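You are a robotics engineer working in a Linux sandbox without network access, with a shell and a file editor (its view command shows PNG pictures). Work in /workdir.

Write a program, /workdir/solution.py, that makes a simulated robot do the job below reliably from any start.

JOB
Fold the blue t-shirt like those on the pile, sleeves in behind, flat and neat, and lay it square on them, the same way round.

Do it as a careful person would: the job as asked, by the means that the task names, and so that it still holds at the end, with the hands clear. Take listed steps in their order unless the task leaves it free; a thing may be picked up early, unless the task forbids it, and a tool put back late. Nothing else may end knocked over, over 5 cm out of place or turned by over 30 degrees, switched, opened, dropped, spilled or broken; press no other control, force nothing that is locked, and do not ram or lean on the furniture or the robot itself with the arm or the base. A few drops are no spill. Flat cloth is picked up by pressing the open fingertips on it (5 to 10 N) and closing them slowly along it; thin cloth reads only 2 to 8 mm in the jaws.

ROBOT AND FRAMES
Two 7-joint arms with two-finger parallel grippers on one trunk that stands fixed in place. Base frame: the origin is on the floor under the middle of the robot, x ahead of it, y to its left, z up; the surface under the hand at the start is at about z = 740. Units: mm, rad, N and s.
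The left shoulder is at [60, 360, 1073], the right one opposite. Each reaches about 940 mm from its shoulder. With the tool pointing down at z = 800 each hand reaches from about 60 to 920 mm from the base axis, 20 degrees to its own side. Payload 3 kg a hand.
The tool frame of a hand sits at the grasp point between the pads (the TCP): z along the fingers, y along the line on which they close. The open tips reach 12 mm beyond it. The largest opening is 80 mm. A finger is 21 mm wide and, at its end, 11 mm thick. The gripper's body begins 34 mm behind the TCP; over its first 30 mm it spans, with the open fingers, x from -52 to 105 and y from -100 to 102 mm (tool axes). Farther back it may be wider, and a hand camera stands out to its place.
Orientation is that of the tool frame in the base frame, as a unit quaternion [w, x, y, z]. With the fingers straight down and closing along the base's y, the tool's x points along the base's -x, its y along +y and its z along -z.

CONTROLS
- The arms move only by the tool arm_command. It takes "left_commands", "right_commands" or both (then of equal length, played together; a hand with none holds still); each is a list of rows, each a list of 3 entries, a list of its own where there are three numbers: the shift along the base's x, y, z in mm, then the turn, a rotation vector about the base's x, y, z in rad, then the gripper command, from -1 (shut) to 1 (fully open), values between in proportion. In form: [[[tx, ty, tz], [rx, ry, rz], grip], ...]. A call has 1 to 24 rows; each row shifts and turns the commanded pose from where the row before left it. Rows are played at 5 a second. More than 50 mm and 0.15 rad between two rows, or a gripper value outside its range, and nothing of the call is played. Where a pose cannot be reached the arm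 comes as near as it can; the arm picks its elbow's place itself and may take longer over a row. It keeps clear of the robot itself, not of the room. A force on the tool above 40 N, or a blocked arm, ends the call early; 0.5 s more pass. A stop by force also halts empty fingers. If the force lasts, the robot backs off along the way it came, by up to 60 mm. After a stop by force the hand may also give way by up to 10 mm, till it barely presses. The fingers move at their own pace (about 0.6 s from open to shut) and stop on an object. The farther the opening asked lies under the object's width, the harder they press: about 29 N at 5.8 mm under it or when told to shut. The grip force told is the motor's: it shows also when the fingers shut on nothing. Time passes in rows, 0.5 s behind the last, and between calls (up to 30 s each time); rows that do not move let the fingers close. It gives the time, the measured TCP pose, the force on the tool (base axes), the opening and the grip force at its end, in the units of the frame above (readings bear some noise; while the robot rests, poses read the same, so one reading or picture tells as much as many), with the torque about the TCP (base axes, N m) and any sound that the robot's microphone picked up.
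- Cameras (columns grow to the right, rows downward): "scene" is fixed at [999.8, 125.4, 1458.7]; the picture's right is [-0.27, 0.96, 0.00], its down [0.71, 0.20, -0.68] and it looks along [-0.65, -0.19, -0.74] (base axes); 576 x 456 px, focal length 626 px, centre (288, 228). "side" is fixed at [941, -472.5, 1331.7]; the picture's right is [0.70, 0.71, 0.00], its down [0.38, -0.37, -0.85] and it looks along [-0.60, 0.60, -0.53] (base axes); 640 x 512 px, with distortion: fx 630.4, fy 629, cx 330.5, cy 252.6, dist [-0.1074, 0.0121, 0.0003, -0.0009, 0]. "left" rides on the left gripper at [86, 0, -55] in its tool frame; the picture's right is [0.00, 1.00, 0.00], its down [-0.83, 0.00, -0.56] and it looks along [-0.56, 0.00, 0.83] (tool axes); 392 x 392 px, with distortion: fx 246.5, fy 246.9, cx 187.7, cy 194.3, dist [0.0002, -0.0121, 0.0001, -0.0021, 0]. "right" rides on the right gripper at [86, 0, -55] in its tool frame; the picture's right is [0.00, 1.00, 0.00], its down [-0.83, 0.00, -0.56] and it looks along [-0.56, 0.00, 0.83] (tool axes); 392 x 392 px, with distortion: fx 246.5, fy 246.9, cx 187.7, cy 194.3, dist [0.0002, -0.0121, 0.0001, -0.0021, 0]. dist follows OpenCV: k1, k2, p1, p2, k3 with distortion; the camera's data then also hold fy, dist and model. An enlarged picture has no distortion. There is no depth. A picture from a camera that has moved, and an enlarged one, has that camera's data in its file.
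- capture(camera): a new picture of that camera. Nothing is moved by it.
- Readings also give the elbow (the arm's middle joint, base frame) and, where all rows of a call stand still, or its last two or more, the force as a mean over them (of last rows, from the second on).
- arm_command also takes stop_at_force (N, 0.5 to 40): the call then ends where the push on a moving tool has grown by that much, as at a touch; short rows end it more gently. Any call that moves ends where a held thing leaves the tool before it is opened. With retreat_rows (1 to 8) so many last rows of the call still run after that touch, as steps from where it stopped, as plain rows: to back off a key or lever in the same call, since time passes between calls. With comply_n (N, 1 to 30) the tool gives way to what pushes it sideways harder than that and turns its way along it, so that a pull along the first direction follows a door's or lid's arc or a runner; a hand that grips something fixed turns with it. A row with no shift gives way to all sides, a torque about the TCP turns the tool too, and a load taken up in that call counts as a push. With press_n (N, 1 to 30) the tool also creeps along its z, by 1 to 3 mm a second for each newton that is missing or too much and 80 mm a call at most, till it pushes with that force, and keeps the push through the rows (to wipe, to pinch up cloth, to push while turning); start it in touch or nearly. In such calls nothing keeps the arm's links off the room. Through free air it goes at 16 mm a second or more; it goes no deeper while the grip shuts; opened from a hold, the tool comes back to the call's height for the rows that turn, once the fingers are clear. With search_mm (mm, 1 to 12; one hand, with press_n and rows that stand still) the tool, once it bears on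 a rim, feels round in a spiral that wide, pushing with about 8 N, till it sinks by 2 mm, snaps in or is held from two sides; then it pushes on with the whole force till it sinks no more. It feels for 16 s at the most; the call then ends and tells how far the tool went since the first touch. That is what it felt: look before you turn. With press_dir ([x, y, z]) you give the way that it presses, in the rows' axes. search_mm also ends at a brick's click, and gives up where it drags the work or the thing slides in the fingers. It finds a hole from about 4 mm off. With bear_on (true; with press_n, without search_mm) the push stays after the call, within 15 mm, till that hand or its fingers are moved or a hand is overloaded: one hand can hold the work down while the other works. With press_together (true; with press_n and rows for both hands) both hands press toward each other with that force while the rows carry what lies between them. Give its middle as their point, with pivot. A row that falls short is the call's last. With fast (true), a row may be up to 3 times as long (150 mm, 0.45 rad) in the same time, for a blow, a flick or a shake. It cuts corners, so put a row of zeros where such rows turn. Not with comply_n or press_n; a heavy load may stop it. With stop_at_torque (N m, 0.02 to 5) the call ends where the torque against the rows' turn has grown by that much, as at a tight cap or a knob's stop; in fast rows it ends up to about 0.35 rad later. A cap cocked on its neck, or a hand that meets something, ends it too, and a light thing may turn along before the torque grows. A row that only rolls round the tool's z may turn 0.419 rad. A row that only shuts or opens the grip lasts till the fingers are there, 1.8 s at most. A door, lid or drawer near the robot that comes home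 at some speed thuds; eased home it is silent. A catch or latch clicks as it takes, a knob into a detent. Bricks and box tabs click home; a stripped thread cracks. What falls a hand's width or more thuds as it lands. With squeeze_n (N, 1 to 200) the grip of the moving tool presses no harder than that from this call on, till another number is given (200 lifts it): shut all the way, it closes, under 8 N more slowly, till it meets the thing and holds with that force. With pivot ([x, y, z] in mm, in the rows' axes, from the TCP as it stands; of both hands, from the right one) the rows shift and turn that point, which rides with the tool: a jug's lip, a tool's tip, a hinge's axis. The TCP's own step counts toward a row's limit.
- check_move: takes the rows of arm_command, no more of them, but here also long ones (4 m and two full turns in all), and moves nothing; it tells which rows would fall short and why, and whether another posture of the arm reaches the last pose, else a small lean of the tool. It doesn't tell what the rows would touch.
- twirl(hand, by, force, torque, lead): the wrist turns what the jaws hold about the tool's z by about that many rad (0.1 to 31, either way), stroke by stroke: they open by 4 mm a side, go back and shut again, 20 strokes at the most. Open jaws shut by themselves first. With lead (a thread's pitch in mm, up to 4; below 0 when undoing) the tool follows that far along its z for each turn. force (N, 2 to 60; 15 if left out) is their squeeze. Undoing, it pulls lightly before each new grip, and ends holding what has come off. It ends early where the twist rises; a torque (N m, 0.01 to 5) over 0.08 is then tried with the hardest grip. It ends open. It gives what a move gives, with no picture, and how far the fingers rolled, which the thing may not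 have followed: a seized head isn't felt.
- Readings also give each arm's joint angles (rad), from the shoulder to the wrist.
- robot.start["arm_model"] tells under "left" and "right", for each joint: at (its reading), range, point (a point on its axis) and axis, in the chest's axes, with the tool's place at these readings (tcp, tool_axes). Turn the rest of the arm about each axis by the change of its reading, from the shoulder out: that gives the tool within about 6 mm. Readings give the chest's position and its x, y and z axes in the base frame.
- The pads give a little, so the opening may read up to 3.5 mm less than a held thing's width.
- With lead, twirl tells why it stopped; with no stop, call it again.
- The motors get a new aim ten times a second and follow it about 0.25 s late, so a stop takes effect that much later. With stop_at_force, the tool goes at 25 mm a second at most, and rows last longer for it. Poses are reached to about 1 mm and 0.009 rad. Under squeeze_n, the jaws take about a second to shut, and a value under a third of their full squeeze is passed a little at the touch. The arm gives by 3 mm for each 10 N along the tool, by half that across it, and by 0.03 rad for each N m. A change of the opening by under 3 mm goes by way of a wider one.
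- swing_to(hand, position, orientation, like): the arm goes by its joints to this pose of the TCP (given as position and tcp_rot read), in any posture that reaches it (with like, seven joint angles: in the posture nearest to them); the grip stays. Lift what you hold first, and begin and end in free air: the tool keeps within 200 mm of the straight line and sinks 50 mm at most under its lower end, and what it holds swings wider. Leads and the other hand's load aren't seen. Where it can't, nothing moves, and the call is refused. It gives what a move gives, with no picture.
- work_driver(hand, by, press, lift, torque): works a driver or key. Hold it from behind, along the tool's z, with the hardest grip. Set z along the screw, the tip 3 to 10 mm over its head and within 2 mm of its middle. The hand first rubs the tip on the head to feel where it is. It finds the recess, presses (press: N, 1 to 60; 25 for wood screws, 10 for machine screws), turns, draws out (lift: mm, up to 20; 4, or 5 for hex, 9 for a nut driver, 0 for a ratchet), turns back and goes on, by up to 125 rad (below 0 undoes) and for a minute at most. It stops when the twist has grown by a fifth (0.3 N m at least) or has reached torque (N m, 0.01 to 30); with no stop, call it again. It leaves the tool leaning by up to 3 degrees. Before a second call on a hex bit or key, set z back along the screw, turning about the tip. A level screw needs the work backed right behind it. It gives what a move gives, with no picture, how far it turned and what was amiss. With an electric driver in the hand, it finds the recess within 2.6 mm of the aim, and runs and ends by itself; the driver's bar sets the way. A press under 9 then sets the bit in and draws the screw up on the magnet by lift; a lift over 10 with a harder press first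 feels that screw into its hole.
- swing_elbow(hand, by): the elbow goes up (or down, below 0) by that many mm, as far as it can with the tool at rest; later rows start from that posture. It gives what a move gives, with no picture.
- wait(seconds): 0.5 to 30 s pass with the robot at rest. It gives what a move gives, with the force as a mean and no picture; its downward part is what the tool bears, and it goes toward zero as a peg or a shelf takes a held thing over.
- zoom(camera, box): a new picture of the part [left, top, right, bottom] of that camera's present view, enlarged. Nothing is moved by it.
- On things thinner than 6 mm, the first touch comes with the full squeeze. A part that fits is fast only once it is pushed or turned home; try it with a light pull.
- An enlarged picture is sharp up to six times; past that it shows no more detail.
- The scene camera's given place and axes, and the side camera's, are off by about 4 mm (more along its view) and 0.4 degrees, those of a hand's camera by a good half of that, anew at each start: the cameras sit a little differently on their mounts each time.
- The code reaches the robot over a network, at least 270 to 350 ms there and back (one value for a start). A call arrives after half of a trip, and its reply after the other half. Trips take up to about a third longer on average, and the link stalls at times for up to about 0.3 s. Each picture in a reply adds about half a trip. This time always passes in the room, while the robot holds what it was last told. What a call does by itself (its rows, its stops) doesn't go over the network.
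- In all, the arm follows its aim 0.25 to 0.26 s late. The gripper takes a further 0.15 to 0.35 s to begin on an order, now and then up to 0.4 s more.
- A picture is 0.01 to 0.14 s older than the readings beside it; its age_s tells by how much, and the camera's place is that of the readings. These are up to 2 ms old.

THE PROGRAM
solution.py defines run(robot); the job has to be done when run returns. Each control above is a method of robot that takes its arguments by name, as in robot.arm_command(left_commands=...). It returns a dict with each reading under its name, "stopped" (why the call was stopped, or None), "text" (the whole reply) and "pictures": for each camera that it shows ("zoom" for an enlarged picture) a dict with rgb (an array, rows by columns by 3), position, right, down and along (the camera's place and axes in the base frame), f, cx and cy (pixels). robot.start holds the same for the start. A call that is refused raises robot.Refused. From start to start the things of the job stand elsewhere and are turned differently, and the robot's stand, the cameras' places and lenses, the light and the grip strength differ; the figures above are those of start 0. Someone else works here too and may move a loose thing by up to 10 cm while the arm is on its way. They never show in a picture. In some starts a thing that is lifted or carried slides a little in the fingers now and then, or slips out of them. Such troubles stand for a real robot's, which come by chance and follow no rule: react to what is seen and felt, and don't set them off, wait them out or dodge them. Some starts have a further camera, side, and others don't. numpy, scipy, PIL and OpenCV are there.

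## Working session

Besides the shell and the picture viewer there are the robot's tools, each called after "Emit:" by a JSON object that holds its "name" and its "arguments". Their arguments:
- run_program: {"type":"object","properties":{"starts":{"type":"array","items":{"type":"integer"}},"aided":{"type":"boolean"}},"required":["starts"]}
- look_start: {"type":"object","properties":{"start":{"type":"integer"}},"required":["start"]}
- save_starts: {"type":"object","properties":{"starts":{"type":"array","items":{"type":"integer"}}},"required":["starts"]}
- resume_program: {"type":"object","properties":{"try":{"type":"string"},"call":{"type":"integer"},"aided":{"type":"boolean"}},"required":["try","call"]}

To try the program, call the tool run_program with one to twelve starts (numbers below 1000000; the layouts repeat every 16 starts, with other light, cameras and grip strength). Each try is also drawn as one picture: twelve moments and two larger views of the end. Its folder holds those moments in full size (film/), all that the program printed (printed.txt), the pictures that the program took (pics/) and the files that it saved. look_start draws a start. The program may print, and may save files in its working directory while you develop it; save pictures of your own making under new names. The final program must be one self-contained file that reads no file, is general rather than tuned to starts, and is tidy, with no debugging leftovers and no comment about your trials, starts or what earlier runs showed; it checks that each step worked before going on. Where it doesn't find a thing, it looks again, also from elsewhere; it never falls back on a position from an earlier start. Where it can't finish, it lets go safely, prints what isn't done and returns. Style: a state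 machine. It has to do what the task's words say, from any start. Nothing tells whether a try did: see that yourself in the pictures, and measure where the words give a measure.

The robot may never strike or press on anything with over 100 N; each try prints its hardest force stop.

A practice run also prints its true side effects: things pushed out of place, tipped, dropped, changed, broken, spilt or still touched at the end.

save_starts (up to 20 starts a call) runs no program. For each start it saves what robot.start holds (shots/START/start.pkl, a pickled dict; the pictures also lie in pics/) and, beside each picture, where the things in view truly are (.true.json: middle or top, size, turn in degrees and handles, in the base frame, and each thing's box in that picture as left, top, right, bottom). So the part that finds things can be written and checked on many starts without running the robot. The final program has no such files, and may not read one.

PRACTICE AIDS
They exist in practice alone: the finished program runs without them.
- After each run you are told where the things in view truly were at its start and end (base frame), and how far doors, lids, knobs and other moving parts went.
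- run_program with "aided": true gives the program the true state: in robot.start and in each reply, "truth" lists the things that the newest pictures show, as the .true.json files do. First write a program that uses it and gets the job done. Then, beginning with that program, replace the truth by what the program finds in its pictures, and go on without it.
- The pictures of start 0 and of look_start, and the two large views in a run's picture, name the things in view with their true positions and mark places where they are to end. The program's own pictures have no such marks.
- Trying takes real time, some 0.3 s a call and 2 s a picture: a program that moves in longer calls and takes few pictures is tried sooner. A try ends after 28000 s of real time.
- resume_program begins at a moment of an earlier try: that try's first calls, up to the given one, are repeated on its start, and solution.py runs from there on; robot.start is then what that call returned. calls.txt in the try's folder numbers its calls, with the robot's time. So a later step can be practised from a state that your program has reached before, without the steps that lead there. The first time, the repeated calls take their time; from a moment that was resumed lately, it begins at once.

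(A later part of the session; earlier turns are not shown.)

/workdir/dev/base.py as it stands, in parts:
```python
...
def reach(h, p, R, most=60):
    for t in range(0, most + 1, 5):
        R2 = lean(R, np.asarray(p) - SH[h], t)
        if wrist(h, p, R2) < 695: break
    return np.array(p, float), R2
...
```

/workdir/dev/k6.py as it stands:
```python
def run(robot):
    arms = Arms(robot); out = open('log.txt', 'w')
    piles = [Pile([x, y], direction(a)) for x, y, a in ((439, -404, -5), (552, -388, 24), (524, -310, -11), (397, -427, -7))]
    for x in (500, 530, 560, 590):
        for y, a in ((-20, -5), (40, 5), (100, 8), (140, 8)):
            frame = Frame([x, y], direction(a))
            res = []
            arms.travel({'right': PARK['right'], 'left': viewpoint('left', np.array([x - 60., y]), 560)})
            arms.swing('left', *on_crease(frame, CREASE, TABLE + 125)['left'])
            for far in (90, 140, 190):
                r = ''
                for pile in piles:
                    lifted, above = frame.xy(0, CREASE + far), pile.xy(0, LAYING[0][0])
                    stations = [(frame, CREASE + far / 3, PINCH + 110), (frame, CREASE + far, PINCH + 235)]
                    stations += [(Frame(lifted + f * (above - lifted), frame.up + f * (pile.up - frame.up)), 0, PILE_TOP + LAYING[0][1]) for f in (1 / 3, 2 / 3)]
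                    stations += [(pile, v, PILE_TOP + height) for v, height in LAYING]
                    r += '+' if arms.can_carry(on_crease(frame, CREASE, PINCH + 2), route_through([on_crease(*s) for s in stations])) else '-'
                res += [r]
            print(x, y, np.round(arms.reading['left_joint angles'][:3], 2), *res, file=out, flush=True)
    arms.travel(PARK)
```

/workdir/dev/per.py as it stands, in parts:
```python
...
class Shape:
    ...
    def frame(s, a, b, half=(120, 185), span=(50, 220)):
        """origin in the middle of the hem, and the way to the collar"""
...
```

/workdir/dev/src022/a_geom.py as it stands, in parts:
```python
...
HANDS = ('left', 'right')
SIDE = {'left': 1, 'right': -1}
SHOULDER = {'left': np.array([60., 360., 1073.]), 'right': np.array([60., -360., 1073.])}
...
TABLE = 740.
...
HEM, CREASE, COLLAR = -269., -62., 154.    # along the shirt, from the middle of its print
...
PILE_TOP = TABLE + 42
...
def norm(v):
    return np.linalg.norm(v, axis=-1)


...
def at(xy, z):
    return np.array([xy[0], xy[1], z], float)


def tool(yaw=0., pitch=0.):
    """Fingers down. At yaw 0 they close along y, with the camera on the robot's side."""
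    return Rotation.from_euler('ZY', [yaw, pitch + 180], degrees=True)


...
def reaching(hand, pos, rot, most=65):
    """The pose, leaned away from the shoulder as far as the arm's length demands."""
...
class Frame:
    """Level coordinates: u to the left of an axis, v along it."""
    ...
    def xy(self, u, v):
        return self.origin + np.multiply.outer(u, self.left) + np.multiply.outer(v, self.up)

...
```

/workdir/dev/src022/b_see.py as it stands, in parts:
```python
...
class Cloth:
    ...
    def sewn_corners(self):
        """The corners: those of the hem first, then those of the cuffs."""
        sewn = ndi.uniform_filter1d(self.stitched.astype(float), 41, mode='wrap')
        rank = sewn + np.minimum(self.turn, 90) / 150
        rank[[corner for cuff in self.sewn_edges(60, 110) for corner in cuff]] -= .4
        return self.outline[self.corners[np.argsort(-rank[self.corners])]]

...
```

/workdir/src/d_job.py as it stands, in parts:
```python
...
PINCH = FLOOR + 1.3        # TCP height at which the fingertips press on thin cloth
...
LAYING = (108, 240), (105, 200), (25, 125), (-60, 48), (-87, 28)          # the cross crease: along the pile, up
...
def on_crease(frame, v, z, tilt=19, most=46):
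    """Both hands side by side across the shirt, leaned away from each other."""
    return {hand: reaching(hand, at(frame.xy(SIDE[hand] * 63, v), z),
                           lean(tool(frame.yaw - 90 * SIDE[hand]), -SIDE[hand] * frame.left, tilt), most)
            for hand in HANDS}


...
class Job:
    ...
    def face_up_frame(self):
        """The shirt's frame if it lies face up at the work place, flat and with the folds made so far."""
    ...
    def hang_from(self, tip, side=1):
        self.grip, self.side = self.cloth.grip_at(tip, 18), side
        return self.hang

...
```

```bash
cd /workdir; sed -n 1,420p src/d_job.py
```

```text
# ----------------------------------------------------------------- the job

PARK = {hand: (np.array([520., 520. * SIDE[hand], 1030.]), tool()) for hand in HANDS}
PINCH = FLOOR + 1.3        # TCP height at which the fingertips press on thin cloth
SIDE_CREASES = (81., 78.), (81., 76.)      # first and second, from the shirt's middle: at the hem, at the shoulder
FOLDING = (-45, 85), (-125, 170), (-122, 130), (-80, 65), (-40, 35)       # a side crease: outward, up
SMOOTHING = 22., 40.       # how far the first and the second side crease are drawn out at the end
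LAYING = (108, 240), (105, 200), (25, 125), (-60, 48), (-87, 28)          # the cross crease: along the pile, up
NEAT, PASSABLE = (18, 8, 80), (25, 10, 1000)       # on the pile: shift, turn and area of cloth that sticks out
MOST_STEPS = 160


def other(hand):
    return 'right' if hand == 'left' else 'left'


def viewpoint(hand, centre, height):
    """A pose from which a hand's camera looks down on a place as steeply as the arm allows."""
    for pitch in range(22, -21, -2):
        back = 1.15 * height * np.tan(np.radians(23 - pitch))
        pose = camera_pose([max(centre[0] - back, 330), centre[1], TABLE + height], pitch)
        if stretch_of(hand, *pose) < 680:
            break
    return pose


def on_crease(frame, v, z, tilt=19, most=46):
    """Both hands side by side across the shirt, leaned away from each other."""
    return {hand: reaching(hand, at(frame.xy(SIDE[hand] * 63, v), z),
                           lean(tool(frame.yaw - 90 * SIDE[hand]), -SIDE[hand] * frame.left, tilt), most)
            for hand in HANDS}


def within_both_hands(pile, most):
    """Whether the left hand too can lay the shirt on a pile, leaning by so much at the most."""
    return all(stretch_of('left', *on_crease(pile, v, PILE_TOP + height, most=most)['left']) < STRETCH
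               for v, height in LAYING)


class Job:
    """A state machine: each state does one step and returns the next state."""

    def __init__(self, robot):
        self.arms = Arms(robot)
        self.pile = self.cloth = self.frame = None
        self.edge = self.near = self.far = self.centre_y = None     # the work place on the table
        self.home = self.spot = None       # where the pile belongs and where it is wanted, while it is moved
        self.laid = None                   # the state that last laid the shirt down
        self.let_go_at = self.grip = self.tips = self.drop = self.up = None
        self.side = 1
        self.folded = []                   # the sides that are folded in: 1 the left, -1 the right
        self.starts = self.strokes = self.pushes = self.lays = 0
        self.stacked = False
        self.trouble = None

    def run(self):
        state = self.survey
        for _ in range(MOST_STEPS):
            try:
                state = state()
            except Trouble as trouble:
                self.trouble, state = trouble, self.recover
            if state is None:
                return
        self.give_up()

    # ---- looking

    def top_view(self, hand, centre, height, z=TABLE + 6, res=2.):
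        self.arms.travel({hand: viewpoint(hand, centre, height), other(hand): PARK[other(hand)]})
        return TopView(self.arms.picture(hand), centre, .3 * height * res + 120, z, res)

    def sharp_view(self, hand, coarse, points):
        """An enlarged top view of the part of the present picture that holds these points."""
        col, row = project(coarse.pic, np.c_[points, np.full(len(points), coarse.z)])
        size = len(coarse.pic['rgb'])
        half = min(max(np.ptp(col), np.ptp(row)) / 2 + 10, size / 2)
        middle = np.clip([col.min() + col.max(), row.min() + row.max()], 2 * half, 2 * (size - half)) / 2
        pic = self.arms.picture(hand, np.r_[middle - half, middle + half])
        return TopView(pic, (points.min(0) + points.max(0)) / 2, np.ptp(points, axis=0).max() / 2 + 30, coarse.z)

    def look(self, centre=None, height=560.):
        """Find the shirt, from elsewhere if it is not wholly in the first picture; None if it is nowhere."""
        middle = np.array([self.near + 200, self.centre_y])
        places = [middle if centre is None else centre, middle, middle + [0, -400], middle + [0, 300]]
        self.cloth = None
        for _ in range(6):
            if not places:
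                break
            place = places.pop(0)
            hand = 'left' if place[1] > -60 else 'right'
            view = self.top_view(hand, place, height)
            cloth = Cloth.find(view, self.pile)
            height = 600.
            if cloth and cloth.whole():
                self.cloth = Cloth.find(self.sharp_view(hand, view, cloth.outline), self.pile) or cloth
                break
            if cloth:
                self.cloth = cloth
                places.insert(0, (cloth.points.min(0) + cloth.points.max(0)) / 2)
        return self.cloth

    def look_at_pile(self):
        """Measure the pile anew, from higher up if need be. Whether it was found."""
        z = PILE_TOP + (12 if self.stacked else -2)
        for height, res in ((400., 1.), (560., 2.)):
            pile = find_pile(self.top_view('right', self.pile.origin, height, z, res))
            if pile.score > .6:
                self.pile = pile
                return True
        return False

    def mid_line(self, half):
        """The y about which something this wide can be laid out clear of the pile."""
        return max(self.centre_y, self.pile.corners(0)[:, 1].max() + half + 60)

    # ---- states: finding things

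    def survey(self):
        """Find the pile, the table's near edge and the free depth behind it."""
        arms, shift = self.arms, (0, -150, 150)[self.starts % 3]
        self.starts += 1
        pics = []
        for pitch in (22, 2):
            arms.travel({hand: camera_pose([400, y + shift, 1330], pitch) for hand, y in zip(HANDS, (200, -340))})
            pics += [arms.picture(hand) for hand in HANDS]
        piles = [find_pile(TopView(pic, pic['position'][:2] + [150, 0], 520, PILE_TOP - 4, 2.)) for pic in pics]
        pile = max(piles, key=lambda p: p.score)
        if pile.score < .6:
            raise Trouble('the pile is not in sight')
        runs = []
        for pic, way in ((pics[0], -1.), (pics[2], 1.)):
            view = TopView(pic, [600, 150], 600, TABLE, 2.)
            blue = ndi.binary_dilation(ndi.binary_fill_holes(view.blue), iterations=16)
            start = np.array([pile.origin[0], 130.])
            run = free_run(view, start, np.array([way, 0]), np.arange(-200, 200, 8.), blue)
            runs.append(start[0] + way * run[np.isfinite(run)])
        self.pile, self.starts = pile, 0
        self.edge = np.median(runs[0]) - 10 if len(runs[0]) > 5 else pile.corners(40)[:, 0].min()
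        self.centre_y = np.clip(pile.corners(0)[:, 1].max() + 295, 0, 180)
        reach = SHOULDER['right'][0] + np.sqrt(895 ** 2 - (210 + self.centre_y) ** 2)
        self.far = min(np.percentile(np.r_[runs[1], 1200], 10) - 40, reach)
        self.near = max(np.clip(self.far - 445, self.edge + 70, self.edge + 110), 370)
        blue = view.grid[view.blue & ~view.silhouette(pile.corners(30))]
        self.look(np.median(blue, axis=0) if len(blue) else None, 400.)
        return self.choose

    def inspect(self):
        self.look()
        return self.choose

    def choose(self):
        """Decide from the last look what the shirt needs next."""
        cloth = self.cloth
        if cloth is None:
            self.grip, self.side = (self.pile.origin, self.pile.up), 1
            return self.hang
        self.frame = self.face_up_frame()
        if self.frame is None:
            self.folded, self.strokes = [], 0
            return self.choose_spreading
        if self.folded:
            return self.fold_side if len(self.folded) == 1 else self.plan_pile
        if self.frame.xy(0, HEM)[0] < self.edge - 4:
            return self.draw_up
        if cloth.extent(self.frame, across=(-120, 120))[2] < HEM + 14:
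            return self.fold_side
        if self.strokes < 3:
            return self.unroll
        self.strokes = 0
        return self.hang_from(cloth.extreme([-1, .6]))

    def face_up_frame(self):
        """The shirt's frame if it lies face up at the work place, flat and with the folds made so far."""
        cloth, folds = self.cloth, len(self.folded)
        ball = find_print(cloth.view, self.frame or Frame([self.near + 200, self.centre_y], [1, 0]), 130)
        edges = [side * (FOLDED_WIDTH if side in self.folded else SHIRT_WIDTH) / 2 for side in (1, -1)]
        frame = ball and cloth.axis(ball, (-230, 110) if folds > 1 else (-200, -60), edges)
        if frame is None or abs(frame.yaw) > 20:
            return None
        right, left, hem, collar = cloth.extent(frame)
        whole = abs(collar - COLLAR) < 18 and hem < HEM + (30 if folds else 70)
        tucked = all(max(side * left, side * right) < FOLDED_WIDTH / 2 + 24 for side in self.folded)
        if not (whole and tucked and cloth.area > (115e3, 88e3, 63e3)[folds]):
            return None
        return Frame(ball.origin, frame.up) if folds == 1 else frame

    def choose_spreading(self):
        """Decide how to get the shirt flat, face up, with its hem toward the robot."""
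        cloth, laid, self.laid = self.cloth, self.laid, None
        if self.pile.distance(cloth.outline).min() < (60 if self.home else 22):
            self.look_at_pile()
            return self.hang_from(cloth.outline[np.argmax(self.pile.distance(cloth.outline))])
        if self.home:
            return self.return_pile
        hem = cloth.hem() if cloth.area > 70e3 else None
        if hem is not None:
            self.up = left_of(unit(hem[1] - hem[0]))
            self.tips = hem if cloth.print_area() > 40 else hem[::-1]
            if self.tips[0][1] < self.tips[1][1] - 30:
                return self.hang_from(self.tips[0])
            if self.up[0] < .5:
                return self.lay_by_hem
            self.tips, self.drop = (cloth.extreme([.3, 1]), cloth.extreme([.3, -1])), 355.
            return self.spread
        if laid == self.spread and cloth.area > 70e3:
            tip = cloth.extreme([1, 0])
            end = max(cloth.extreme([-.3, 1]), cloth.extreme([-.3, -1]), key=lambda e: norm(e - tip))
            self.tips, self.drop = (tip, cloth.extreme(unit(end - tip))), 355.
            return self.spread
        if laid == self.hang:
            tip = cloth.farthest_from(self.let_go_at)
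            self.tips, self.drop = (tip, cloth.farthest_from(tip)), 330.
            return self.spread if norm(self.tips[0] - self.tips[1]) > 400 else self.hang_from(tip, -self.side)
        if laid == self.lay_by_hem and cloth.area > 110e3 and cloth.print_area() < 40:
            return self.hang_from(cloth.extreme([-1, -.6]))
        tips = [tip for tip in cloth.sewn_corners() if self.can_pinch(tip)] or [cloth.middle]
        self.starts += 1
        if laid == self.spread and self.starts % 4:
            return self.hang_from(max(tips[:5], key=lambda tip: tip[0]))
        return self.hang_from(tips[(self.starts - 1) % min(len(tips), 3)])

    def can_pinch(self, xy):
        return xy[0] > self.edge + 5 and any(330 < norm(xy - SHOULDER[hand][:2]) < 835 for hand in HANDS)

    def hang_from(self, tip, side=1):
        self.grip, self.side = self.cloth.grip_at(tip, 18), side
        return self.hang

    # ---- states: spreading the shirt

    def hang(self):
        """Hang the shirt from one tip and lay it out as a strip, so that the opposite tip comes free."""
        arms, side, (grip, way) = self.arms, self.side, self.grip
        hand = 'left' if side > 0 else 'right'
        if not 330 < norm(grip - SHOULDER[hand][:2]) < 790:
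            hand = min(HANDS, key=lambda h: abs(norm(grip - SHOULDER[h][:2]) - 560))
        self.folded, self.stacked, self.frame = [], False, None
        arms.travel({other(hand): PARK[other(hand)]})
        rot = tool(easy_yaw(hand, grip, heading(way)))
        if self.pile.distance(grip) < 60:
            arms.pinch_by_touch(hand, reaching(hand, at(grip, PILE_TOP + TIP + 30), rot, 20), 45)
            arms.move({hand: [arms.raised(hand, TABLE + 300)]}, 60)
        else:
            arms.pinch({hand: reaching(hand, at(grip, PINCH), rot, 20)}, 45)
        x, y = max(self.edge + 170, 450), self.mid_line(200 if side > 0 else 270)
        start, end = y - 200 * side, y + 270 * side
        top = np.array([x, start, TABLE + 550])
        arms.move({hand: [reaching(hand, p, rot) for p in ((arms.raised(hand, TABLE + 120)[0] + top) / 2, top)]}, 90)
        path = [(x, start + 30 * side, TABLE + 480), (x, start + 190 * side, TABLE + 340),
                (x, end - 50 * side, TABLE + 60), (x, end, TABLE + 28)]
        arms.move({hand: [reaching(hand, p, rot) for p in path]}, 60)
        arms.release([hand])
        self.laid, self.let_go_at = self.hang, np.array([x, end])
        return self.inspect

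    def pair(self, half, rots, path):
        """The route of both hands side by side through points (x, z, forward lean)."""
        y = self.mid_line(half)
        return {hand: [reaching(hand, [x, y + SIDE[hand] * half, z], lean(rots[hand], [1, 0], tilt))
                       for x, z, tilt in path] for hand in HANDS}

    def spread(self):
        """Take two tips, pull the shirt taut between them and lay it down toward the robot."""
        arms, drop = self.arms, self.drop
        tips = dict(zip(HANDS, sorted(self.tips, key=lambda t: -t[1])))
        found = {hand: self.cloth.grip_at(tips[hand], 16) for hand in HANDS}
        span = found['left'][0] - found['right'][0]
        near = max(self.near, 388)
        start = min(near + drop + 20, self.far)
        middle = (found['left'][0][0] + found['right'][0][0] + 2 * start) / 4
        for turns in ((0, 0), (-30, 30), (30, -30), (-60, 60), (60, -60)):
            grips, rots = {}, {}
            for (hand, (grip, way)), turn in zip(found.items(), turns):
                yaw = easy_yaw(hand, grip, heading(way) + turn)
                grips[hand] = reaching(hand, at(grip, PINCH), tool(yaw), 20)
                rots[hand] = tool(SIDE[hand] * np.clip(SIDE[hand] * (yaw + 90 - heading(span)), -110, 40))
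            lift = self.pair(norm(span) / 2, rots, [(middle, TABLE + .6 * drop, 0), (start, TABLE + drop + 40, 0)])
            if arms.can_carry(grips, lift):
                break
        else:
            return self.hang_from(tips['left'])
        arms.pinch(grips, 45)
        arms.move(lift, 75)
        half = arms.pull_taut(min(160, 560 - norm(span))) / 2
        path = [(start - 10, TABLE + drop - 20, 0), (near + 60, TABLE + 55, 0), (near, TABLE + 28, 0)]
        arms.move(self.pair(half, rots, path), 55)
        arms.release(HANDS)
        self.laid = self.spread
        return self.inspect

    def lay_by_hem(self):
        """Hang the shirt from the corners of its hem and draw it flat over the table."""
        arms, length = self.arms, SHIRT_LENGTH - 5
        along = unit(self.tips[0] - self.tips[1])
        points = {hand: tip - 13 * SIDE[hand] * along + 8 * self.up for hand, tip in zip(HANDS, self.tips)}
        grips = {hand: reaching(hand, at(points[hand], PINCH), tool(heading(along) - 90), 15) for hand in HANDS}
        rots = dict.fromkeys(HANDS, tool())
        start = min(self.near + length + 70, self.far)
        middle = (points['left'][0] + points['right'][0]) / 2
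        lift = self.pair(norm(points['left'] - points['right']) / 2, rots,
                         [(middle, TABLE + .6 * length, 0), (start, TABLE + length + 50, 20)])
        if not arms.can_carry(grips, lift):
            return self.hang_from(self.tips[0])
        arms.pinch(grips, 40)
        arms.move(lift, 75)
        half = arms.pull_taut(70) / 2
        path = [(start - 45, TABLE + length - 45, 20), (self.near + length - 65, TABLE + length - 60, 15),
                (self.near + 55, TABLE + 55, 5), (self.near, TABLE + 26, 0)]
        arms.move(self.pair(half, rots, path), 55)
        arms.release(HANDS)
        self.laid = self.lay_by_hem
        return self.inspect

    def unroll(self):
        """Stroke the turned-up hem flat with the open fingertips."""
        arms, frame = self.arms, self.frame
        bend = self.cloth.extent(frame, across=(-120, 120))[2]
        rot = tool(frame.yaw)
        stroke = ((62, 8), (-35, 8)) if self.strokes == 0 else ((62, 5), (28, 5), (8, 12), (-15, 14), (-40, 8))
        self.strokes += 1
        route = {hand: [(at(frame.xy(112 * SIDE[hand], bend + dv), FLOOR + dz), rot) for dv, dz in stroke]
                 for hand in HANDS}
        arms.hover({hand: route[hand][0] for hand in HANDS}, 50)
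        arms.move({hand: [(route[hand][0][0] + [0, 0, 10], rot)] + route[hand] for hand in HANDS}, 16)
        arms.release(HANDS, 50)
        return self.inspect

    def draw_up(self):
        """Draw the shirt by its shoulders until its hem lies on the table."""
        arms, frame = self.arms, self.frame
        distance = self.edge + 25 - frame.xy(0, HEM)[0]

        def shoulders(dv, dz):
            return {hand: reaching(hand, at(frame.xy(112 * SIDE[hand], COLLAR - 42 + dv), PINCH + dz), tool(frame.yaw), 25)
                    for hand in HANDS}

        arms.pinch(shoulders(0, 0), 36)
        arms.move(route_through([shoulders(distance, 12)]), 20)
        arms.release(HANDS)
        return self.inspect

    # ---- states: folding

    def rumpled_side(self):
        """The side to fold first: a sleeve that lies turned in is then wrapped in the other side."""
        across, _ = self.frame.uv(self.cloth.points)
        left, right = (np.clip(side * across - SHIRT_WIDTH / 2, 0, None).sum() for side in (1, -1))
        return -1 if right < .7 * left else 1

    def fold_side(self):
        """Lift the shirt along one crease and lay it down again on the side that hangs from it."""
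        arms, frame, folds = self.arms, self.frame, len(self.folded)
        side = -self.folded[0] if folds else self.rumpled_side()
        far, near = HANDS[::side]
        low, high = side * np.array(SIDE_CREASES[folds])
        hem = self.cloth.extent(frame, across=(low - 8, low + 8))[2]
        shoulder = self.cloth.extent(frame, across=(high, high + 16) if side > 0 else (high - 16, high))[3]

        def crease(out, dz):
            return {hand: reaching(hand, at(frame.xy(u + side * out, v), PINCH + dz), tool(frame.yaw), 30)
                    for hand, u, v in ((near, low, hem + 17), (far, high, shoulder - 20))}

        grips = crease(0, 0)
        stations = [crease(*station) for station in (*FOLDING, (SMOOTHING[folds], 14))]
        arms.travel({far: PARK[far], near: arms.approach(grips)[near][0]})
        arms.pinch(grips, 38)
        arms.move(route_through(stations[:2]), 48)
        arms.move(route_through(stations[2:]), 35)
        arms.release(HANDS)
        self.folded.append(side)
        return self.inspect

    def fold_half(self):
        """Lift the shirt across its middle, so that its halves hang together, and lay it on the pile."""
        arms, frame, pile = self.arms, self.frame, self.pile
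        lifted, above = frame.xy(0, CREASE + 90), pile.xy(0, LAYING[0][0])
        stations = [(frame, CREASE + 30, PINCH + 110), (frame, CREASE + 90, PINCH + 235)]
        stations += [(Frame(lifted + f * (above - lifted), frame.up + f * (pile.up - frame.up)), 0, PILE_TOP + LAYING[0][1])
                     for f in (1 / 3, 2 / 3)]
        stations += [(pile, v, PILE_TOP + height) for v, height in LAYING]
        arms.travel({'right': PARK['right']})
        arms.swing('left', *on_crease(frame, CREASE, TABLE + 200)['left'])
        for tilt in (19, 14, 24):
            grips = on_crease(frame, CREASE, PINCH + 2, tilt)
            carry = [on_crease(*station, tilt) for station in stations]
            if arms.can_carry(grips, route_through(carry)):
                break
        else:
            raise Trouble('the pile is out of reach')
        arms.pinch(grips, 50)
        arms.move(route_through(carry[:5]), 48)
        arms.check_hold(HANDS)
        arms.move(route_through(carry[5:]), 35)
        arms.release(HANDS)
        self.stacked = True
        self.lays += 1
        return self.check_stack

    def check_stack(self):
        """See that the folded shirt covers the pile squarely; else take it off and begin again."""
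        pile = self.pile
        view = self.top_view('right', pile.origin, 400., PILE_TOP + 12, 1.)
        shirt = find_pile(view)
        shift, turn, spill = NEAT if self.lays < 3 else PASSABLE
        square = norm(shirt.origin - pile.origin) < shift and abs(wrap(shirt.yaw - pile.yaw)) < turn
        astray = np.sum(view.blue & (shirt.distance(view.grid) > 22)) * view.res ** 2
        if shirt.score > .6 and square and astray < spill:
            return self.return_pile if self.home else self.finish
        self.trouble = 'the shirt did not lie square on the pile'
        self.grip, self.side = (shirt.xy(0, FOLDED_LENGTH / 2 - 35), shirt.up), 1
        return self.hang

    # ---- states: bringing the pile within reach, and back

    def plan_pile(self):
        """If the left hand cannot reach over the pile, choose the nearest place where it can."""
        if not self.look_at_pile():
            raise Trouble('the pile is not in sight')
        pile = self.pile
```

```bash
cd /workdir; sed -n 421,900p src/d_job.py; cat dev/cfg.py dev/mk.sh dev/wrap.py
```

```text
        if within_both_hands(pile, 36):
            return self.fold_half
        for most, nearer in ((26, 0), (34, 0), (26, 160), (42, 160)):
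            shifts = [(u, -v) for u in range(0, 301, 20) for v in range(0, nearer + 1, 20)]
            for u, v in sorted(shifts, key=lambda s: s[0] - s[1] + 60 * np.count_nonzero(s)):
                spot = Pile(pile.xy(u, v), pile.up)
                x, y, _ = spot.corners(0).T
                on_table = x.min() > min(self.edge + 15, pile.corners(1)[:, 0].min())
                if on_table and y.max() < self.frame.origin[1] - 190 and within_both_hands(spot, most):
                    self.home, self.spot, self.pushes = self.home or pile, spot, 0
                    return self.fetch_pile
        return self.fold_half

    def push_pile(self, goal, across):
        """One push along the pile's width or length, with the open fingertips low on its side."""
        arms, pile = self.arms, self.pile
        axis = goal.left if across else goal.up
        shift = axis * ((goal.origin - pile.origin) @ axis)
        way, behind = unit(shift), FINGER + (PILE_WIDTH if across else PILE_LENGTH) / 2
        stroke = [at(pile.origin + (d - behind) * way, FLOOR + dz)
                  for d, dz in ((-28, 130), (-28, 25), (-25, 7), (min(norm(shift), 300), 7))]
        self.pushes += 1
        for hand in sorted(HANDS, key=lambda h: abs(norm(stroke[0][:2] - SHOULDER[h][:2]) - 600)):
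            rot = lean(tool(goal.yaw - 90 * across * SIDE[hand]), way, 12 if self.stacked else 6)
            poses = [reaching(hand, pos, rot, 4) for pos in stroke]
            if all(stretch_of(hand, *pose) < STRETCH for pose in poses):
                arms.travel({hand: poses[0], other(hand): PARK[other(hand)]})
                if arms.can({hand: poses}):
                    break
        else:
            raise Trouble('the pile is out of reach')
        arms.move({hand: poses[1:2]})
        for pose in poses[2:]:
            arms.play(arms.rows({hand: [pose]}, 20, .1), stop_at_force=8)
        pos, rot = arms.pose[hand]
        arms.move({hand: [(pos - at(25 * way, -5), rot), (pos - at(40 * way, -100), rot)]})
        self.pile = Pile(pos[:2] + behind * way, goal.up)
        if not self.look_at_pile():
            raise Trouble('the pile is not in sight')

    def fetch_pile(self):
        """Slide the pile to where both hands reach over it."""
        u, v = np.abs(self.spot.uv(self.pile.origin))
        if max(u, v) < 18 or self.pushes >= 5:
            return self.fold_half
        self.push_pile(self.spot, across=u >= 18)
        return self.fetch_pile

    def return_pile(self):
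        """Slide the pile back to where it stood."""
        u, v = np.abs(self.home.uv(self.pile.origin))
        if max(u, v) >= 24 and self.pushes < 12:
            self.push_pile(self.home, across=v < 24)
            return self.return_pile
        if max(u, v) >= 40:
            print('Not done: the pile is not back in its place.')
        self.home = None
        return self.finish if self.stacked else self.inspect

    # ---- states: the ends

    def finish(self):
        self.arms.travel(PARK)

    def let_go(self):
        """Put what the hands hold down on the free table, and open them."""
        arms = self.arms
        holding = [hand for hand in HANDS if arms.holds(hand)]
        middle = np.mean([arms.pose[hand][0] for hand in holding or HANDS], axis=0)
        try:
            if holding and middle[2] > TABLE + 60:
                place, high = (self.near + 150, self.mid_line(200)), max(middle[2], TABLE + 300)
                path = at(middle, high), at(place, high), at(place, TABLE + 70)
                arms.move({hand: [reaching(hand, arms.pose[hand][0] + p - middle, arms.pose[hand][1]) for p in path]
                           for hand in holding}, 55)
        finally:
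            arms.release(HANDS)

    def recover(self):
        self.laid = None
        self.let_go()
        if self.stacked:
            return self.return_pile if self.home else self.finish
        return self.survey if self.pile is None else self.inspect

    def give_up(self):
        """Let go, put the pile back if that can be done, and say what is left undone."""
        with suppress(Trouble):
            self.let_go()
            if self.home and (self.stacked or (self.look() and self.pile.distance(self.cloth.outline).min() > 60)):
                while self.home:
                    self.return_pile()
            self.finish()
        undone = [] if self.stacked else ['the shirt is not folded and on the pile']
        undone += ['the pile is not back in its place'] if self.home else []
        print(f"Not done: {' and '.join(undone) or 'the hands are not parked'}. Last trouble: {self.trouble}.")


def run(robot):
    Job(robot).run()


STATES = 'survey inspect choose hang spread lay_by_hem unroll draw_up fold_side plan_pile fetch_pile return_pile fold_half check_stack'.split()
LIMIT = (800, 7000)
FAIL_ONCE = False
FORCE_SIDE = 0
VARIANTS = {3: dict(SMOOTHING=(16., 32.)), 4: dict(SMOOTHING=(16., 32.)), 15: dict(FORCE_SIDE=-1), 7: dict(FORCE_SIDE=-1)}
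cd /workdir; cat src/*.py dev/cfg.py dev/wrap.py > solution.py; python3 -m py_compile solution.py


# ===================== development wrapper =====================
import time, pickle, traceback
LOG = open('log.txt', 'w')
def log(*a): print(*a, file=LOG, flush=True)
np.set_printoptions(precision=1, suppress=True, linewidth=200)
LAY = {0: (415, (638, -418)), 1: (315, (528, -537)), 2: (365, (634, -333)), 3: (215, (442, -407)), 4: (315, (650, -462)), 5: (315, (557, -387)), 6: (265, (531, -309)), 7: (215, (420, -481)), 8: (365, (691, -393)), 9: (215, (536, -556)), 10: (215, (456, -452)), 11: (215, (400, -426)), 12: (315, (642, -536)), 13: (415, (608, -470)), 14: (215, (505, -407)), 15: (315, (538, -277))}
DEV = {'n': 0, 'state': '', 't0': time.time()}
def tag(kind):
    DEV['n'] += 1; return f"p{DEV['n']:02d}_{kind}"
def patch(cls, name):
    def deco(f):
        old = getattr(cls, name)
        def new(self, *a, **k): return f(old, self, *a, **k)
        new.__name__ = name; setattr(cls, name, new)
    return deco
@patch(Arms, 'play')
def _(old, s, rows, **k):
    t = time.time()
    try: return old(s, rows, **k)
    finally:
        L = s.reading
        log(f"   [{L['t']:.1f} r{time.time()-t:.0f}] n={len(next(iter(rows.values())))} {(L['stopped'] or '')[:90]}", *[f"{h[0]}:{np.round(L[h+'_position']).astype(int)} e={np.array(L[h+'_position'])-s.pose[h][0]} w={L[h+'_gripper_width']} F={L[h+'_ft_force']} q={np.array(L[h+'_joint angles'])}" for h in rows], *[f'{k}:{v}' for k, v in L.items() if 'reach' in k or 'sound' in k or 'clear' in k])
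        if DEV['state'] != 'end' and (L['t'] > LIMIT[0] or time.time() - DEV['t0'] > LIMIT[1]): raise SystemError('limit')
@patch(Arms, 'swing')
def _(old, s, hand, pos, rot):
    try: return old(s, hand, pos, rot)
    finally: log('   SWING', hand, pos, s.reading['t'], np.array(s.reading[hand + '_joint angles']), s.reading.get('stopped'))
@patch(Arms, 'can')
def _(old, s, route):
    r = old(s, route)
    if not r: log('   cannot', {h: np.array([p for p, _ in w]).round().tolist() for h, w in route.items()}, DEV.get('check', 'bodies')[:300]); DEV.pop('check', 0)
    return r
@patch(Arms, 'pinch_by_touch')
def _(old, s, hand, pose, opening):
    mark({hand: pose}, opening); return old(s, hand, pose, opening)
@patch(Arms, 'pinch')
def _(old, s, grips, opening):
    mark(grips, opening); return old(s, grips, opening)
def mark(grips, opening):
    if 'im' in DEV:
        name, V, im = DEV['im']
        for p, r in grips.values():
            for sg in (1, -1):
                q = [V.px((p + r.apply([x, sg * y, 12]))[:2]) for x, y in ((-10, opening / 2), (10, opening / 2), (10, opening / 2 + 11), (-10, opening / 2 + 11))]
                cv2.polylines(im, [np.array(q).round().astype('i4')], True, (0, 0, 255), 1)
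        cv2.imwrite(name + '.jpg', im)
@patch(Job, 'look')
def _(old, s, *a, **k):
    c = old(s, *a, **k)
    if c is None: log('   NO CLOTH'); return c
    name = tag('look'); V = c.view
    pickle.dump((V.pic, V.centre, V.size * V.res / 2, V.z, (s.pile.origin, s.pile.up)), open(name + '.pkl', 'wb'))
    W = TopView(V.pic, V.centre, 300, V.z); im = W.rgb[:, :, ::-1].copy()
    cv2.putText(im, f"{DEV['state']} t={s.arms.reading['t']:.0f} a={c.area/1000:.0f}", (5, 590), 0, .9, (0, 255, 0), 2)
    DEV['im'] = name, W, im; cv2.imwrite(name + '.jpg', im)
    log('  ', name, 'area', c.area, 'print', c.print_area(), 'mid', c.middle)
    return c
def snap(s, cam, kind):
    pic = s.arms.robot.capture(camera=cam)['pictures'][cam]; name = tag(kind)
    cv2.imwrite(name + '.jpg', pic['rgb'][:, :, ::-1]); pickle.dump(pic, open(name + '.pkl', 'wb'))
@patch(Job, 'face_up_frame')
def _(old, s):
    f = old(s); c = s.cloth
    ball = find_print(c.view, s.frame or Frame([s.near + 200, s.centre_y], [1, 0]), 130)
    if ball: log('   folds', len(s.folded), 'ok' if f else 'REJECTED', 'ball', ball.origin, round(ball.yaw, 1), 'frame', f and (f.origin, round(f.yaw, 1)), 'ext', c.extent(f or ball), 'mid', c.extent(f or ball, along=(-150, 50))[:2])
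    return f
@patch(Job, 'look_at_pile')
def _(old, s, *a, **k):
    r = old(s, *a, **k); log('   pile', s.pile.origin, round(s.pile.yaw, 1), round(s.pile.score, 2), 'true', [(t['centre'], t['yaw'] + 90) for t in DEV.get('truth', []) if 'folded' in t['name']]); return r
@patch(Job, 'top_view')
def _(old, s, hand, centre, height, z=TABLE + 6, res=2.):
    view = old(s, hand, centre, height, z, res)
    if s.stacked:
        name = tag('packet'); pickle.dump((view.pic, s.pile.origin, s.pile.up), open(name + '.pkl', 'wb')); im = view.rgb[:, :, ::-1].copy(); P = find_pile(view)
        for F, c in ((s.pile, (0, 255, 0)), (P, (0, 255, 255))):
            for a, b in ((1, 1), (1, -1), (-1, -1), (-1, 1)): cv2.circle(im, tuple(int(v) for v in view.px(F.xy(88 * a, 110 * b))), 2, c, -1)
        DEV['im'] = name, view, im; cv2.imwrite(name + '.jpg', im)
        log('  ', name, 'score', round(P.score, 2), 'off', np.array(s.pile.uv(P.origin)), round(P.yaw - s.pile.yaw, 1), 'astray', np.sum(view.blue & (P.distance(view.grid) > 22)))
    return view
@patch(Job, 'finish')
def _(old, s):
    DEV['state'] = 'end'; s.stacked = False
    for yaw, pitch in ((55, -15), (-70, -15)):
        R = tool(yaw + s.pile.yaw / 2, pitch); p = at(s.pile.origin, 785) - 300 * R.apply([-0.5617, 0, 0.8274]) - R.apply(CAMERA_IN_TOOL)
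        try: s.arms.travel({'right': (p + [0, 0, 30], R)}); snap(s, 'right', 'end')
        except Trouble as e: log(e)
    return old(s)
@patch(Job, 'recover')
def _(old, s):
    log('TROUBLE', s.trouble); return old(s)
for _n in STATES:
    def _f(old, s, *a, _n=_n):
        log(_n.upper(), f"t={s.arms.reading['t']:.0f}", *([s.edge, s.near, s.far, s.centre_y, s.pile.origin, s.pile.yaw] if _n == 'choose' and DEV['n'] < 2 else []))
        if _n not in ('inspect', 'choose', 'choose_spreading') and not _n.startswith('check'): DEV['state'] = _n
        return old(s, *a)
    if hasattr(Job, _n): patch(Job, _n)(_f)
def run(robot):
    cm = robot.check_move
    def check(**k):
        r = cm(**k); DEV['check'] = r['text']; return r
    robot.check_move = check
    job = Job(robot); DEV['job'] = job
    @patch(Job, 'choose')
    def _(old, s):
        if 'k' not in DEV:
            DEV['k'] = min(LAY, key=lambda k: np.linalg.norm(np.array(LAY[k][1]) - [5, -3] - s.pile.origin) + abs(LAY[k][0] - s.edge))
            globals().update(VARIANTS.get(DEV['k'], {})); log('layout', DEV['k'], VARIANTS.get(DEV['k']))
        return old(s)
    try: job.run()
    except SystemError: log('LIMIT')
    except Exception: log(traceback.format_exc()); raise

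@patch(Arms, 'picture')
def _(old, s, hand, box=None):
    r = s.robot.capture(camera=hand) if box is None else s.robot.zoom(camera=hand, box=[int(b) for b in box])
    t = r.get('truth') or []
    DEV['truth'] = t['things'] if isinstance(t, dict) and 'things' in t else t
    return r['pictures'][hand if box is None else 'zoom']

@patch(Job, 'check_stack')
def _(old, s):
    r = old(s)
    if FAIL_ONCE and not DEV.get('failed'):
        DEV['failed'] = True; log('FORCED FAIL')
        s.grip, s.side = (s.pile.xy(0, FOLDED_LENGTH / 2 - 35), s.pile.up), 1
        return s.hang
    return r

@patch(Job, 'rumpled_side')
def _(old, s):
    r = old(s); log('   first side', r, FORCE_SIDE); return FORCE_SIDE or r
```

```bash
cd /workdir; cp -r src dev/src024; python3 - <<'E'
import re
p='src/d_job.py'; s=open(p).read()
def rep(a,b):
    global s
    assert s.count(a)==1,(a,s.count(a)); s=s.replace(a,b)
rep("on_crease(frame, CREASE, TABLE + 200)","on_crease(frame, CREASE, TABLE + 125)")
rep("if self.frame.xy(0, HEM)[0] < self.edge - 4:","if self.frame.xy(0, HEM)[0] < max(self.edge - 4, 275):")
rep("distance = self.edge + 25 - frame.xy(0, HEM)[0]","distance = max(self.edge + 25, 305) - frame.xy(0, HEM)[0]")
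rep('"""Draw the shirt by its shoulders until its hem lies on the table."""','"""Draw the shirt by its shoulders until its hem lies on the table and within reach."""')
rep("self.edge + 70, self.edge + 110), 370)","self.edge + 70, self.edge + 135), 370)")
rep("SMOOTHING = 22., 40. ","SMOOTHING = 19., 35. ")
rep("SIDE_CREASES = (81., 78.), (81., 76.)","SIDE_CREASES = (83., 76.), (83., 75.)")
rep("""        self.trouble = None

    def run""","""        self.trouble = None
        self.setbacks = []                 # the states that have failed since the shirt was last begun anew

    def run""")
rep("""            except Trouble as trouble:
                self.trouble, state""","""            except Trouble as trouble:
                self.setbacks.append(state)
                self.trouble, state""")
rep("""        self.frame = self.face_up_frame()
        if self.frame is None:""","""        if len(self.setbacks) > len(set(self.setbacks)):
            return self.start_over
        self.frame = self.face_up_frame()
        if self.frame is None:""")
rep("""        tips = [tip for tip in cloth.sewn_corners() if self.can_pinch(tip)] or [cloth.middle]
        self.starts += 1
        if laid == self.spread and self.starts % 4:
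            return self.hang_from(max(tips[:5], key=lambda tip: tip[0]))
        return self.hang_from(tips[(self.starts - 1) % min(len(tips), 3)])

    def can_pinch(self, xy):
        return xy[0] > self.edge + 5 and any(330 < norm(xy - SHOULDER[hand][:2]) < 835 for hand in HANDS)
""","""        if laid == self.spread and self.starts % 4 < 3:
            self.starts += 1
            return self.hang_from(max(self.free_corners()[:5], key=lambda tip: tip[0]))
        return self.start_over

    def start_over(self):
        \"\"\"Hang the shirt from one of its best corners, another one each time.\"\"\"
        tips = self.free_corners()[:3]
        tip = tips[self.starts % len(tips)]
        self.starts += 1
        self.setbacks = []
        return self.hang_from(tip)

    def free_corners(self):
        \"\"\"The shirt's corners that lie on the table and within reach, or else its middle.\"\"\"
        corners = [tip for tip in self.cloth.sewn_corners() if tip[0] > self.edge + 5
                   and any(330 < norm(tip - SHOULDER[hand][:2]) < 835 for hand in HANDS)]
        return corners or [self.cloth.middle]
""")
open(p,'w').write(s)
E
cat > dev/cfg.py <<'E'


STATES = 'survey inspect choose start_over hang spread lay_by_hem unroll draw_up fold_side plan_pile fetch_pile return_pile fold_half check_stack'.split()
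LIMIT = (1100, 7000)
FAIL_ONCE = False
FORCE_SIDE = 0
VARIANTS = {}
E
sh dev/mk.sh; timeout 500 python3 dev/mock.py up 2>&1 | tail -20; cat dev/sum.sh; awk 'length>120' src/*.py
```

```text
   folds 2 ok ball [624.   -0.1] -0.1 frame (array([624. ,   0.5]), np.float64(-0.0)) ext [ -89.    89.  -268.4  150.6] mid [-89.  89.]
PLAN_PILE t=115
   pile [ 524.7 -535.9] 8.3 0.78 true []
FETCH_PILE t=117
   pile [ 523.4 -526.7] 8.2 0.78 true []
FETCH_PILE t=128
   pile [ 523.4 -526.7] 8.2 0.78 true []
FETCH_PILE t=140
   pile [ 523.4 -526.7] 8.2 0.78 true []
FETCH_PILE t=151
   pile [ 523.4 -526.7] 8.2 0.78 true []
FETCH_PILE t=162
   pile [ 523.4 -526.7] 8.2 0.78 true []
FETCH_PILE t=173
FOLD_HALF t=173
   SWING left [562.   63.5 865. ] 174.80000000000007 [ 0.3  0.1  0.1  1.9 -0.   1.1  0.4] None
CHECK_STACK t=190
   p08_packet score 0.7 off [-9.2 -4.9] -0.1 astray 0
RETURN_PILE t=194

for d in /workdir/runs/$1*; do echo == $d; grep -v "^   \[" $d/log.txt | grep -v "INSPECT\|CHOOSE t=[0-9]*$\|^CHECK\|^layout" | sed 's/cannot {.*}/cannot/; s/ area / a /; s/\.0 print/ print/' | cut -c1-${2:-170}; done
        self.corners = np.flatnonzero((self.turn > 35) & (self.turn == ndi.maximum_filter1d(self.turn, 17, mode='wrap')))
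            return {hand: reaching(hand, at(frame.xy(112 * SIDE[hand], COLLAR - 42 + dv), PINCH + dz), tool(frame.yaw), 25)
        stations += [(Frame(lifted + f * (above - lifted), frame.up + f * (pile.up - frame.up)), 0, PILE_TOP + LAYING[0][1])
```

```bash
cd /workdir; python3 - <<'E'
def edit(p, pairs):
    s=open(p).read()
    for a,b in pairs:
        assert s.count(a)==1,(a,s.count(a)); s=s.replace(a,b)
    open(p,'w').write(s)
edit('src/b_see.py',[("""        self.corners = np.flatnonzero((self.turn > 35) & (self.turn == ndi.maximum_filter1d(self.turn, 17, mode='wrap')))
""","""        sharpest = self.turn == ndi.maximum_filter1d(self.turn, 17, mode='wrap')
        self.corners = np.flatnonzero(sharpest & (self.turn > 35))
""")])
edit('src/d_job.py',[("""        distance = max(self.edge + 25, 305) - frame.xy(0, HEM)[0]

        def shoulders(dv, dz):
            return {hand: reaching(hand, at(frame.xy(112 * SIDE[hand], COLLAR - 42 + dv), PINCH + dz), tool(frame.yaw), 25)
""","""        distance, rot = max(self.edge + 25, 305) - frame.xy(0, HEM)[0], tool(frame.yaw)

        def shoulders(dv, dz):
            return {hand: reaching(hand, at(frame.xy(112 * SIDE[hand], COLLAR - 42 + dv), PINCH + dz), rot, 25)
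"""),
("""        stations += [(Frame(lifted + f * (above - lifted), frame.up + f * (pile.up - frame.up)), 0, PILE_TOP + LAYING[0][1])
                     for f in (1 / 3, 2 / 3)]
""","""        for share in (1 / 3, 2 / 3):
            between = Frame(lifted + share * (above - lifted), frame.up + share * (pile.up - frame.up))
            stations.append((between, 0, PILE_TOP + LAYING[0][1]))
""")])
E
cat src/*.py > /tmp/s.py; awk 'length>120' /tmp/s.py; python3 -m pyflakes /tmp/s.py 2>&1 | head; python3 - <<'E'
import re,ast
s=open('/tmp/s.py').read()
t=ast.parse(s)
names=set()
for n in ast.walk(t):
    if isinstance(n,(ast.FunctionDef,ast.ClassDef)): names.add(n.name)
    if isinstance(n,ast.Name) and isinstance(n.ctx,ast.Store): names.add(n.id)
    if isinstance(n,ast.Attribute) and isinstance(n.ctx,ast.Store): names.add(n.attr)
    if isinstance(n,ast.arg): names.add(n.arg)
for n in sorted(names):
    if len(re.findall(r'\b'+n+r'\b',s))<2: print('unused',n)
E
tail -c 200 src/a_geom.py | cat -A | tail -5; head -3 src/b_see.py; tail -3 src/d_job.py | cat -A; sh dev/mk.sh; timeout 500 python3 dev/mock.py up 2>&1 | tail -4
```

```text
python3.13: No module named pyflakes
$
    def uv(self, xy):$
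        return (xy - self.origin) @ self.left, (xy - self.origin) @ self.up$
$
$
# -------------------------------------------------------------- perception

def project(pic, points):
$
def run(robot):$
    Job(robot).run()$
CHECK_STACK t=190
   p08_packet score 0.7 off [-9.2 -4.9] -0.1 astray 0
RETURN_PILE t=194
```

```bash
cd /workdir; cat src/*.py > solution.py; python3 -m py_compile solution.py; cp solution.py dev/final_a.py; wc -l solution.py
```

```text
1100 solution.py
```

Emit:
{"name": "run_program", "arguments": {"starts": [48,49,50,51,52,53,54,55,56,57,58,59]}}

```text
start 48: the program ran to its end; ended at 256 s after 125 calls; force stops 0; side effects: none; picture: runs/028_start48/film.png
truly, at the start (base frame, mm): blue t-shirt middle [639.0, -4.0, 762.0]; folded blue t-shirt middle [638.0, -418.0, 771.0], turned -99.0 degrees; folded blue t-shirt middle [648.0, -421.0, 750.0], turned -101.0 degrees
truly, at the end (base frame, mm): blue t-shirt middle [628.0, -411.0, 798.0]; folded blue t-shirt middle [627.0, -412.0, 771.0], turned -100.0 degrees; folded blue t-shirt middle [633.0, -420.0, 750.0], turned -101.0 degrees

start 49: the program ran to its end; ended at 247 s after 109 calls; force stops 0; side effects: none; picture: runs/028_start49/film.png
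truly, at the start (base frame, mm): blue t-shirt middle [641.0, -51.0, 762.0]; folded blue t-shirt middle [528.0, -537.0, 771.0], turned -82.0 degrees; folded blue t-shirt middle [539.0, -526.0, 750.0], turned -84.0 degrees
truly, at the end (base frame, mm): blue t-shirt middle [526.0, -549.0, 797.0]; folded blue t-shirt middle [532.0, -538.0, 771.0], turned -85.0 degrees; folded blue t-shirt middle [545.0, -533.0, 750.0], turned -85.0 degrees

start 50: the program ran to its end; ended at 264 s after 124 calls; force stops 0; side effects: none; picture: runs/028_start50/film.png
truly, at the start (base frame, mm): blue t-shirt middle [655.0, 26.0, 762.0]; folded blue t-shirt middle [634.0, -333.0, 771.0], turned -112.0 degrees; folded blue t-shirt middle [643.0, -329.0, 750.0], turned -115.0 degrees
truly, at the end (base frame, mm): blue t-shirt middle [626.0, -333.0, 797.0]; folded blue t-shirt middle [624.0, -334.0, 771.0], turned -111.0 degrees; folded blue t-shirt middle [631.0, -330.0, 750.0], turned -113.0 degrees

start 51: the program ran to its end; ended at 245 s after 108 calls; force stops 0; side effects: none; picture: runs/028_start51/film.png
truly, at the start (base frame, mm): blue t-shirt middle [477.0, -76.0, 762.0]; folded blue t-shirt middle [442.0, -407.0, 771.0], turned -95.0 degrees; folded blue t-shirt middle [452.0, -409.0, 750.0], turned -97.0 degrees
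truly, at the end (base frame, mm): blue t-shirt middle [439.0, -405.0, 797.0]; folded blue t-shirt middle [441.0, -407.0, 771.0], turned -95.0 degrees; folded blue t-shirt middle [451.0, -409.0, 750.0], turned -97.0 degrees

start 52: the program ran to its end; ended at 270 s after 121 calls; force stops 0; side effects: none; picture: runs/028_start52/film.png
truly, at the start (base frame, mm): blue t-shirt middle [582.0, -12.0, 762.0]; folded blue t-shirt middle [650.0, -462.0, 771.0], turned -79.0 degrees; folded blue t-shirt middle [661.0, -450.0, 750.0], turned -82.0 degrees
truly, at the end (base frame, mm): blue t-shirt middle [654.0, -461.0, 799.0]; folded blue t-shirt middle [652.0, -459.0, 771.0], turned -82.0 degrees; folded blue t-shirt middle [665.0, -451.0, 750.0], turned -83.0 degrees

start 53: the program ran to its end; ended at 284 s after 125 calls; force stops 0; side effects: none; picture: runs/028_start53/film.png
truly, at the start (base frame, mm): blue t-shirt middle [613.0, 49.0, 762.0]; folded blue t-shirt middle [557.0, -387.0, 771.0], turned -66.0 degrees; folded blue t-shirt middle [565.0, -380.0, 750.0], turned -69.0 degrees
truly, at the end (base frame, mm): blue t-shirt middle [553.0, -392.0, 797.0]; folded blue t-shirt middle [553.0, -388.0, 771.0], turned -66.0 degrees; folded blue t-shirt middle [560.0, -381.0, 750.0], turned -69.0 degrees

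start 54: the program ran to its end; ended at 916 s after 414 calls; force stops 0; side effects: none; picture: runs/028_start54/film.png
truly, at the start (base frame, mm): blue t-shirt middle [545.0, -1.0, 762.0]; folded blue t-shirt middle [531.0, -309.0, 771.0], turned -100.0 degrees; folded blue t-shirt middle [540.0, -311.0, 750.0], turned -103.0 degrees
truly, at the end (base frame, mm): blue t-shirt middle [523.0, -303.0, 799.0]; folded blue t-shirt middle [530.0, -309.0, 771.0], turned -100.0 degrees; folded blue t-shirt middle [540.0, -311.0, 750.0], turned -103.0 degrees

start 55: the program ran to its end; ended at 298 s after 140 calls; force stops 0; side effects: none; picture: runs/028_start55/film.png
truly, at the start (base frame, mm): blue t-shirt middle [519.0, 36.0, 762.0]; folded blue t-shirt middle [420.0, -481.0, 771.0], turned -99.0 degrees; folded blue t-shirt middle [430.0, -485.0, 750.0], turned -102.0 degrees; grey returns bin middle [940.0, 320.0, 787.0], turned -2.0 degrees
truly, at the end (base frame, mm): blue t-shirt middle [412.0, -480.0, 798.0]; folded blue t-shirt middle [420.0, -480.0, 771.0], turned -101.0 degrees; folded blue t-shirt middle [430.0, -488.0, 750.0], turned -102.0 degrees

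start 56: the program ran to its end; ended at 270 s after 123 calls; force stops 0; side effects: none; picture: runs/028_start56/film.png
truly, at the start (base frame, mm): blue t-shirt middle [600.0, -12.0, 762.0]; folded blue t-shirt middle [691.0, -393.0, 771.0], turned -71.0 degrees; folded blue t-shirt middle [700.0, -383.0, 750.0], turned -74.0 degrees
truly, at the end (base frame, mm): blue t-shirt middle [690.0, -401.0, 796.0]; folded blue t-shirt middle [691.0, -395.0, 771.0], turned -73.0 degrees; folded blue t-shirt middle [702.0, -390.0, 750.0], turned -74.0 degrees

start 57: the program ran to its end; ended at 267 s after 119 calls; force stops 0; side effects: none; picture: runs/028_start57/film.png
truly, at the start (base frame, mm): blue t-shirt middle [489.0, -112.0, 762.0]; folded blue t-shirt middle [536.0, -556.0, 771.0], turned -73.0 degrees; folded blue t-shirt middle [545.0, -545.0, 750.0], turned -76.0 degrees
truly, at the end (base frame, mm): blue t-shirt middle [534.0, -558.0, 797.0]; folded blue t-shirt middle [538.0, -553.0, 771.0], turned -76.0 degrees; folded blue t-shirt middle [550.0, -546.0, 750.0], turned -76.0 degrees

start 58: the program ran to its end; ended at 236 s after 110 calls; force stops 0; side effects: none; picture: runs/028_start58/film.png
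truly, at the start (base frame, mm): blue t-shirt middle [495.0, -181.0, 762.0]; folded blue t-shirt middle [456.0, -452.0, 771.0], turned -107.0 degrees; folded blue t-shirt middle [465.0, -451.0, 750.0], turned -110.0 degrees
truly, at the end (base frame, mm): blue t-shirt middle [452.0, -452.0, 796.0]; folded blue t-shirt middle [458.0, -452.0, 771.0], turned -110.0 degrees; folded blue t-shirt middle [466.0, -456.0, 750.0], turned -111.0 degrees

start 59: the program ran to its end; ended at 1204 s after 614 calls; force stops 12, the hardest at 40 N; side effects: none; picture: runs/028_start59/film.png
truly, at the start (base frame, mm): blue t-shirt middle [535.0, -75.0, 762.0]; folded blue t-shirt middle [400.0, -426.0, 771.0], turned -98.0 degrees; folded blue t-shirt middle [410.0, -430.0, 750.0], turned -100.0 degrees
truly, at the end (base frame, mm): blue t-shirt middle [453.0, 172.0, 765.0]; folded blue t-shirt middle [400.0, -427.0, 771.0], turned -98.0 degrees; folded blue t-shirt middle [410.0, -430.0, 750.0], turned -100.0 degrees
Not done: the shirt is not folded and on the pile. Last trouble: stopped in row 5 (right hand): the force on the tool passed its limit at 40 N (the readings are from after the stop); the commanded pose is now the measured one.
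```

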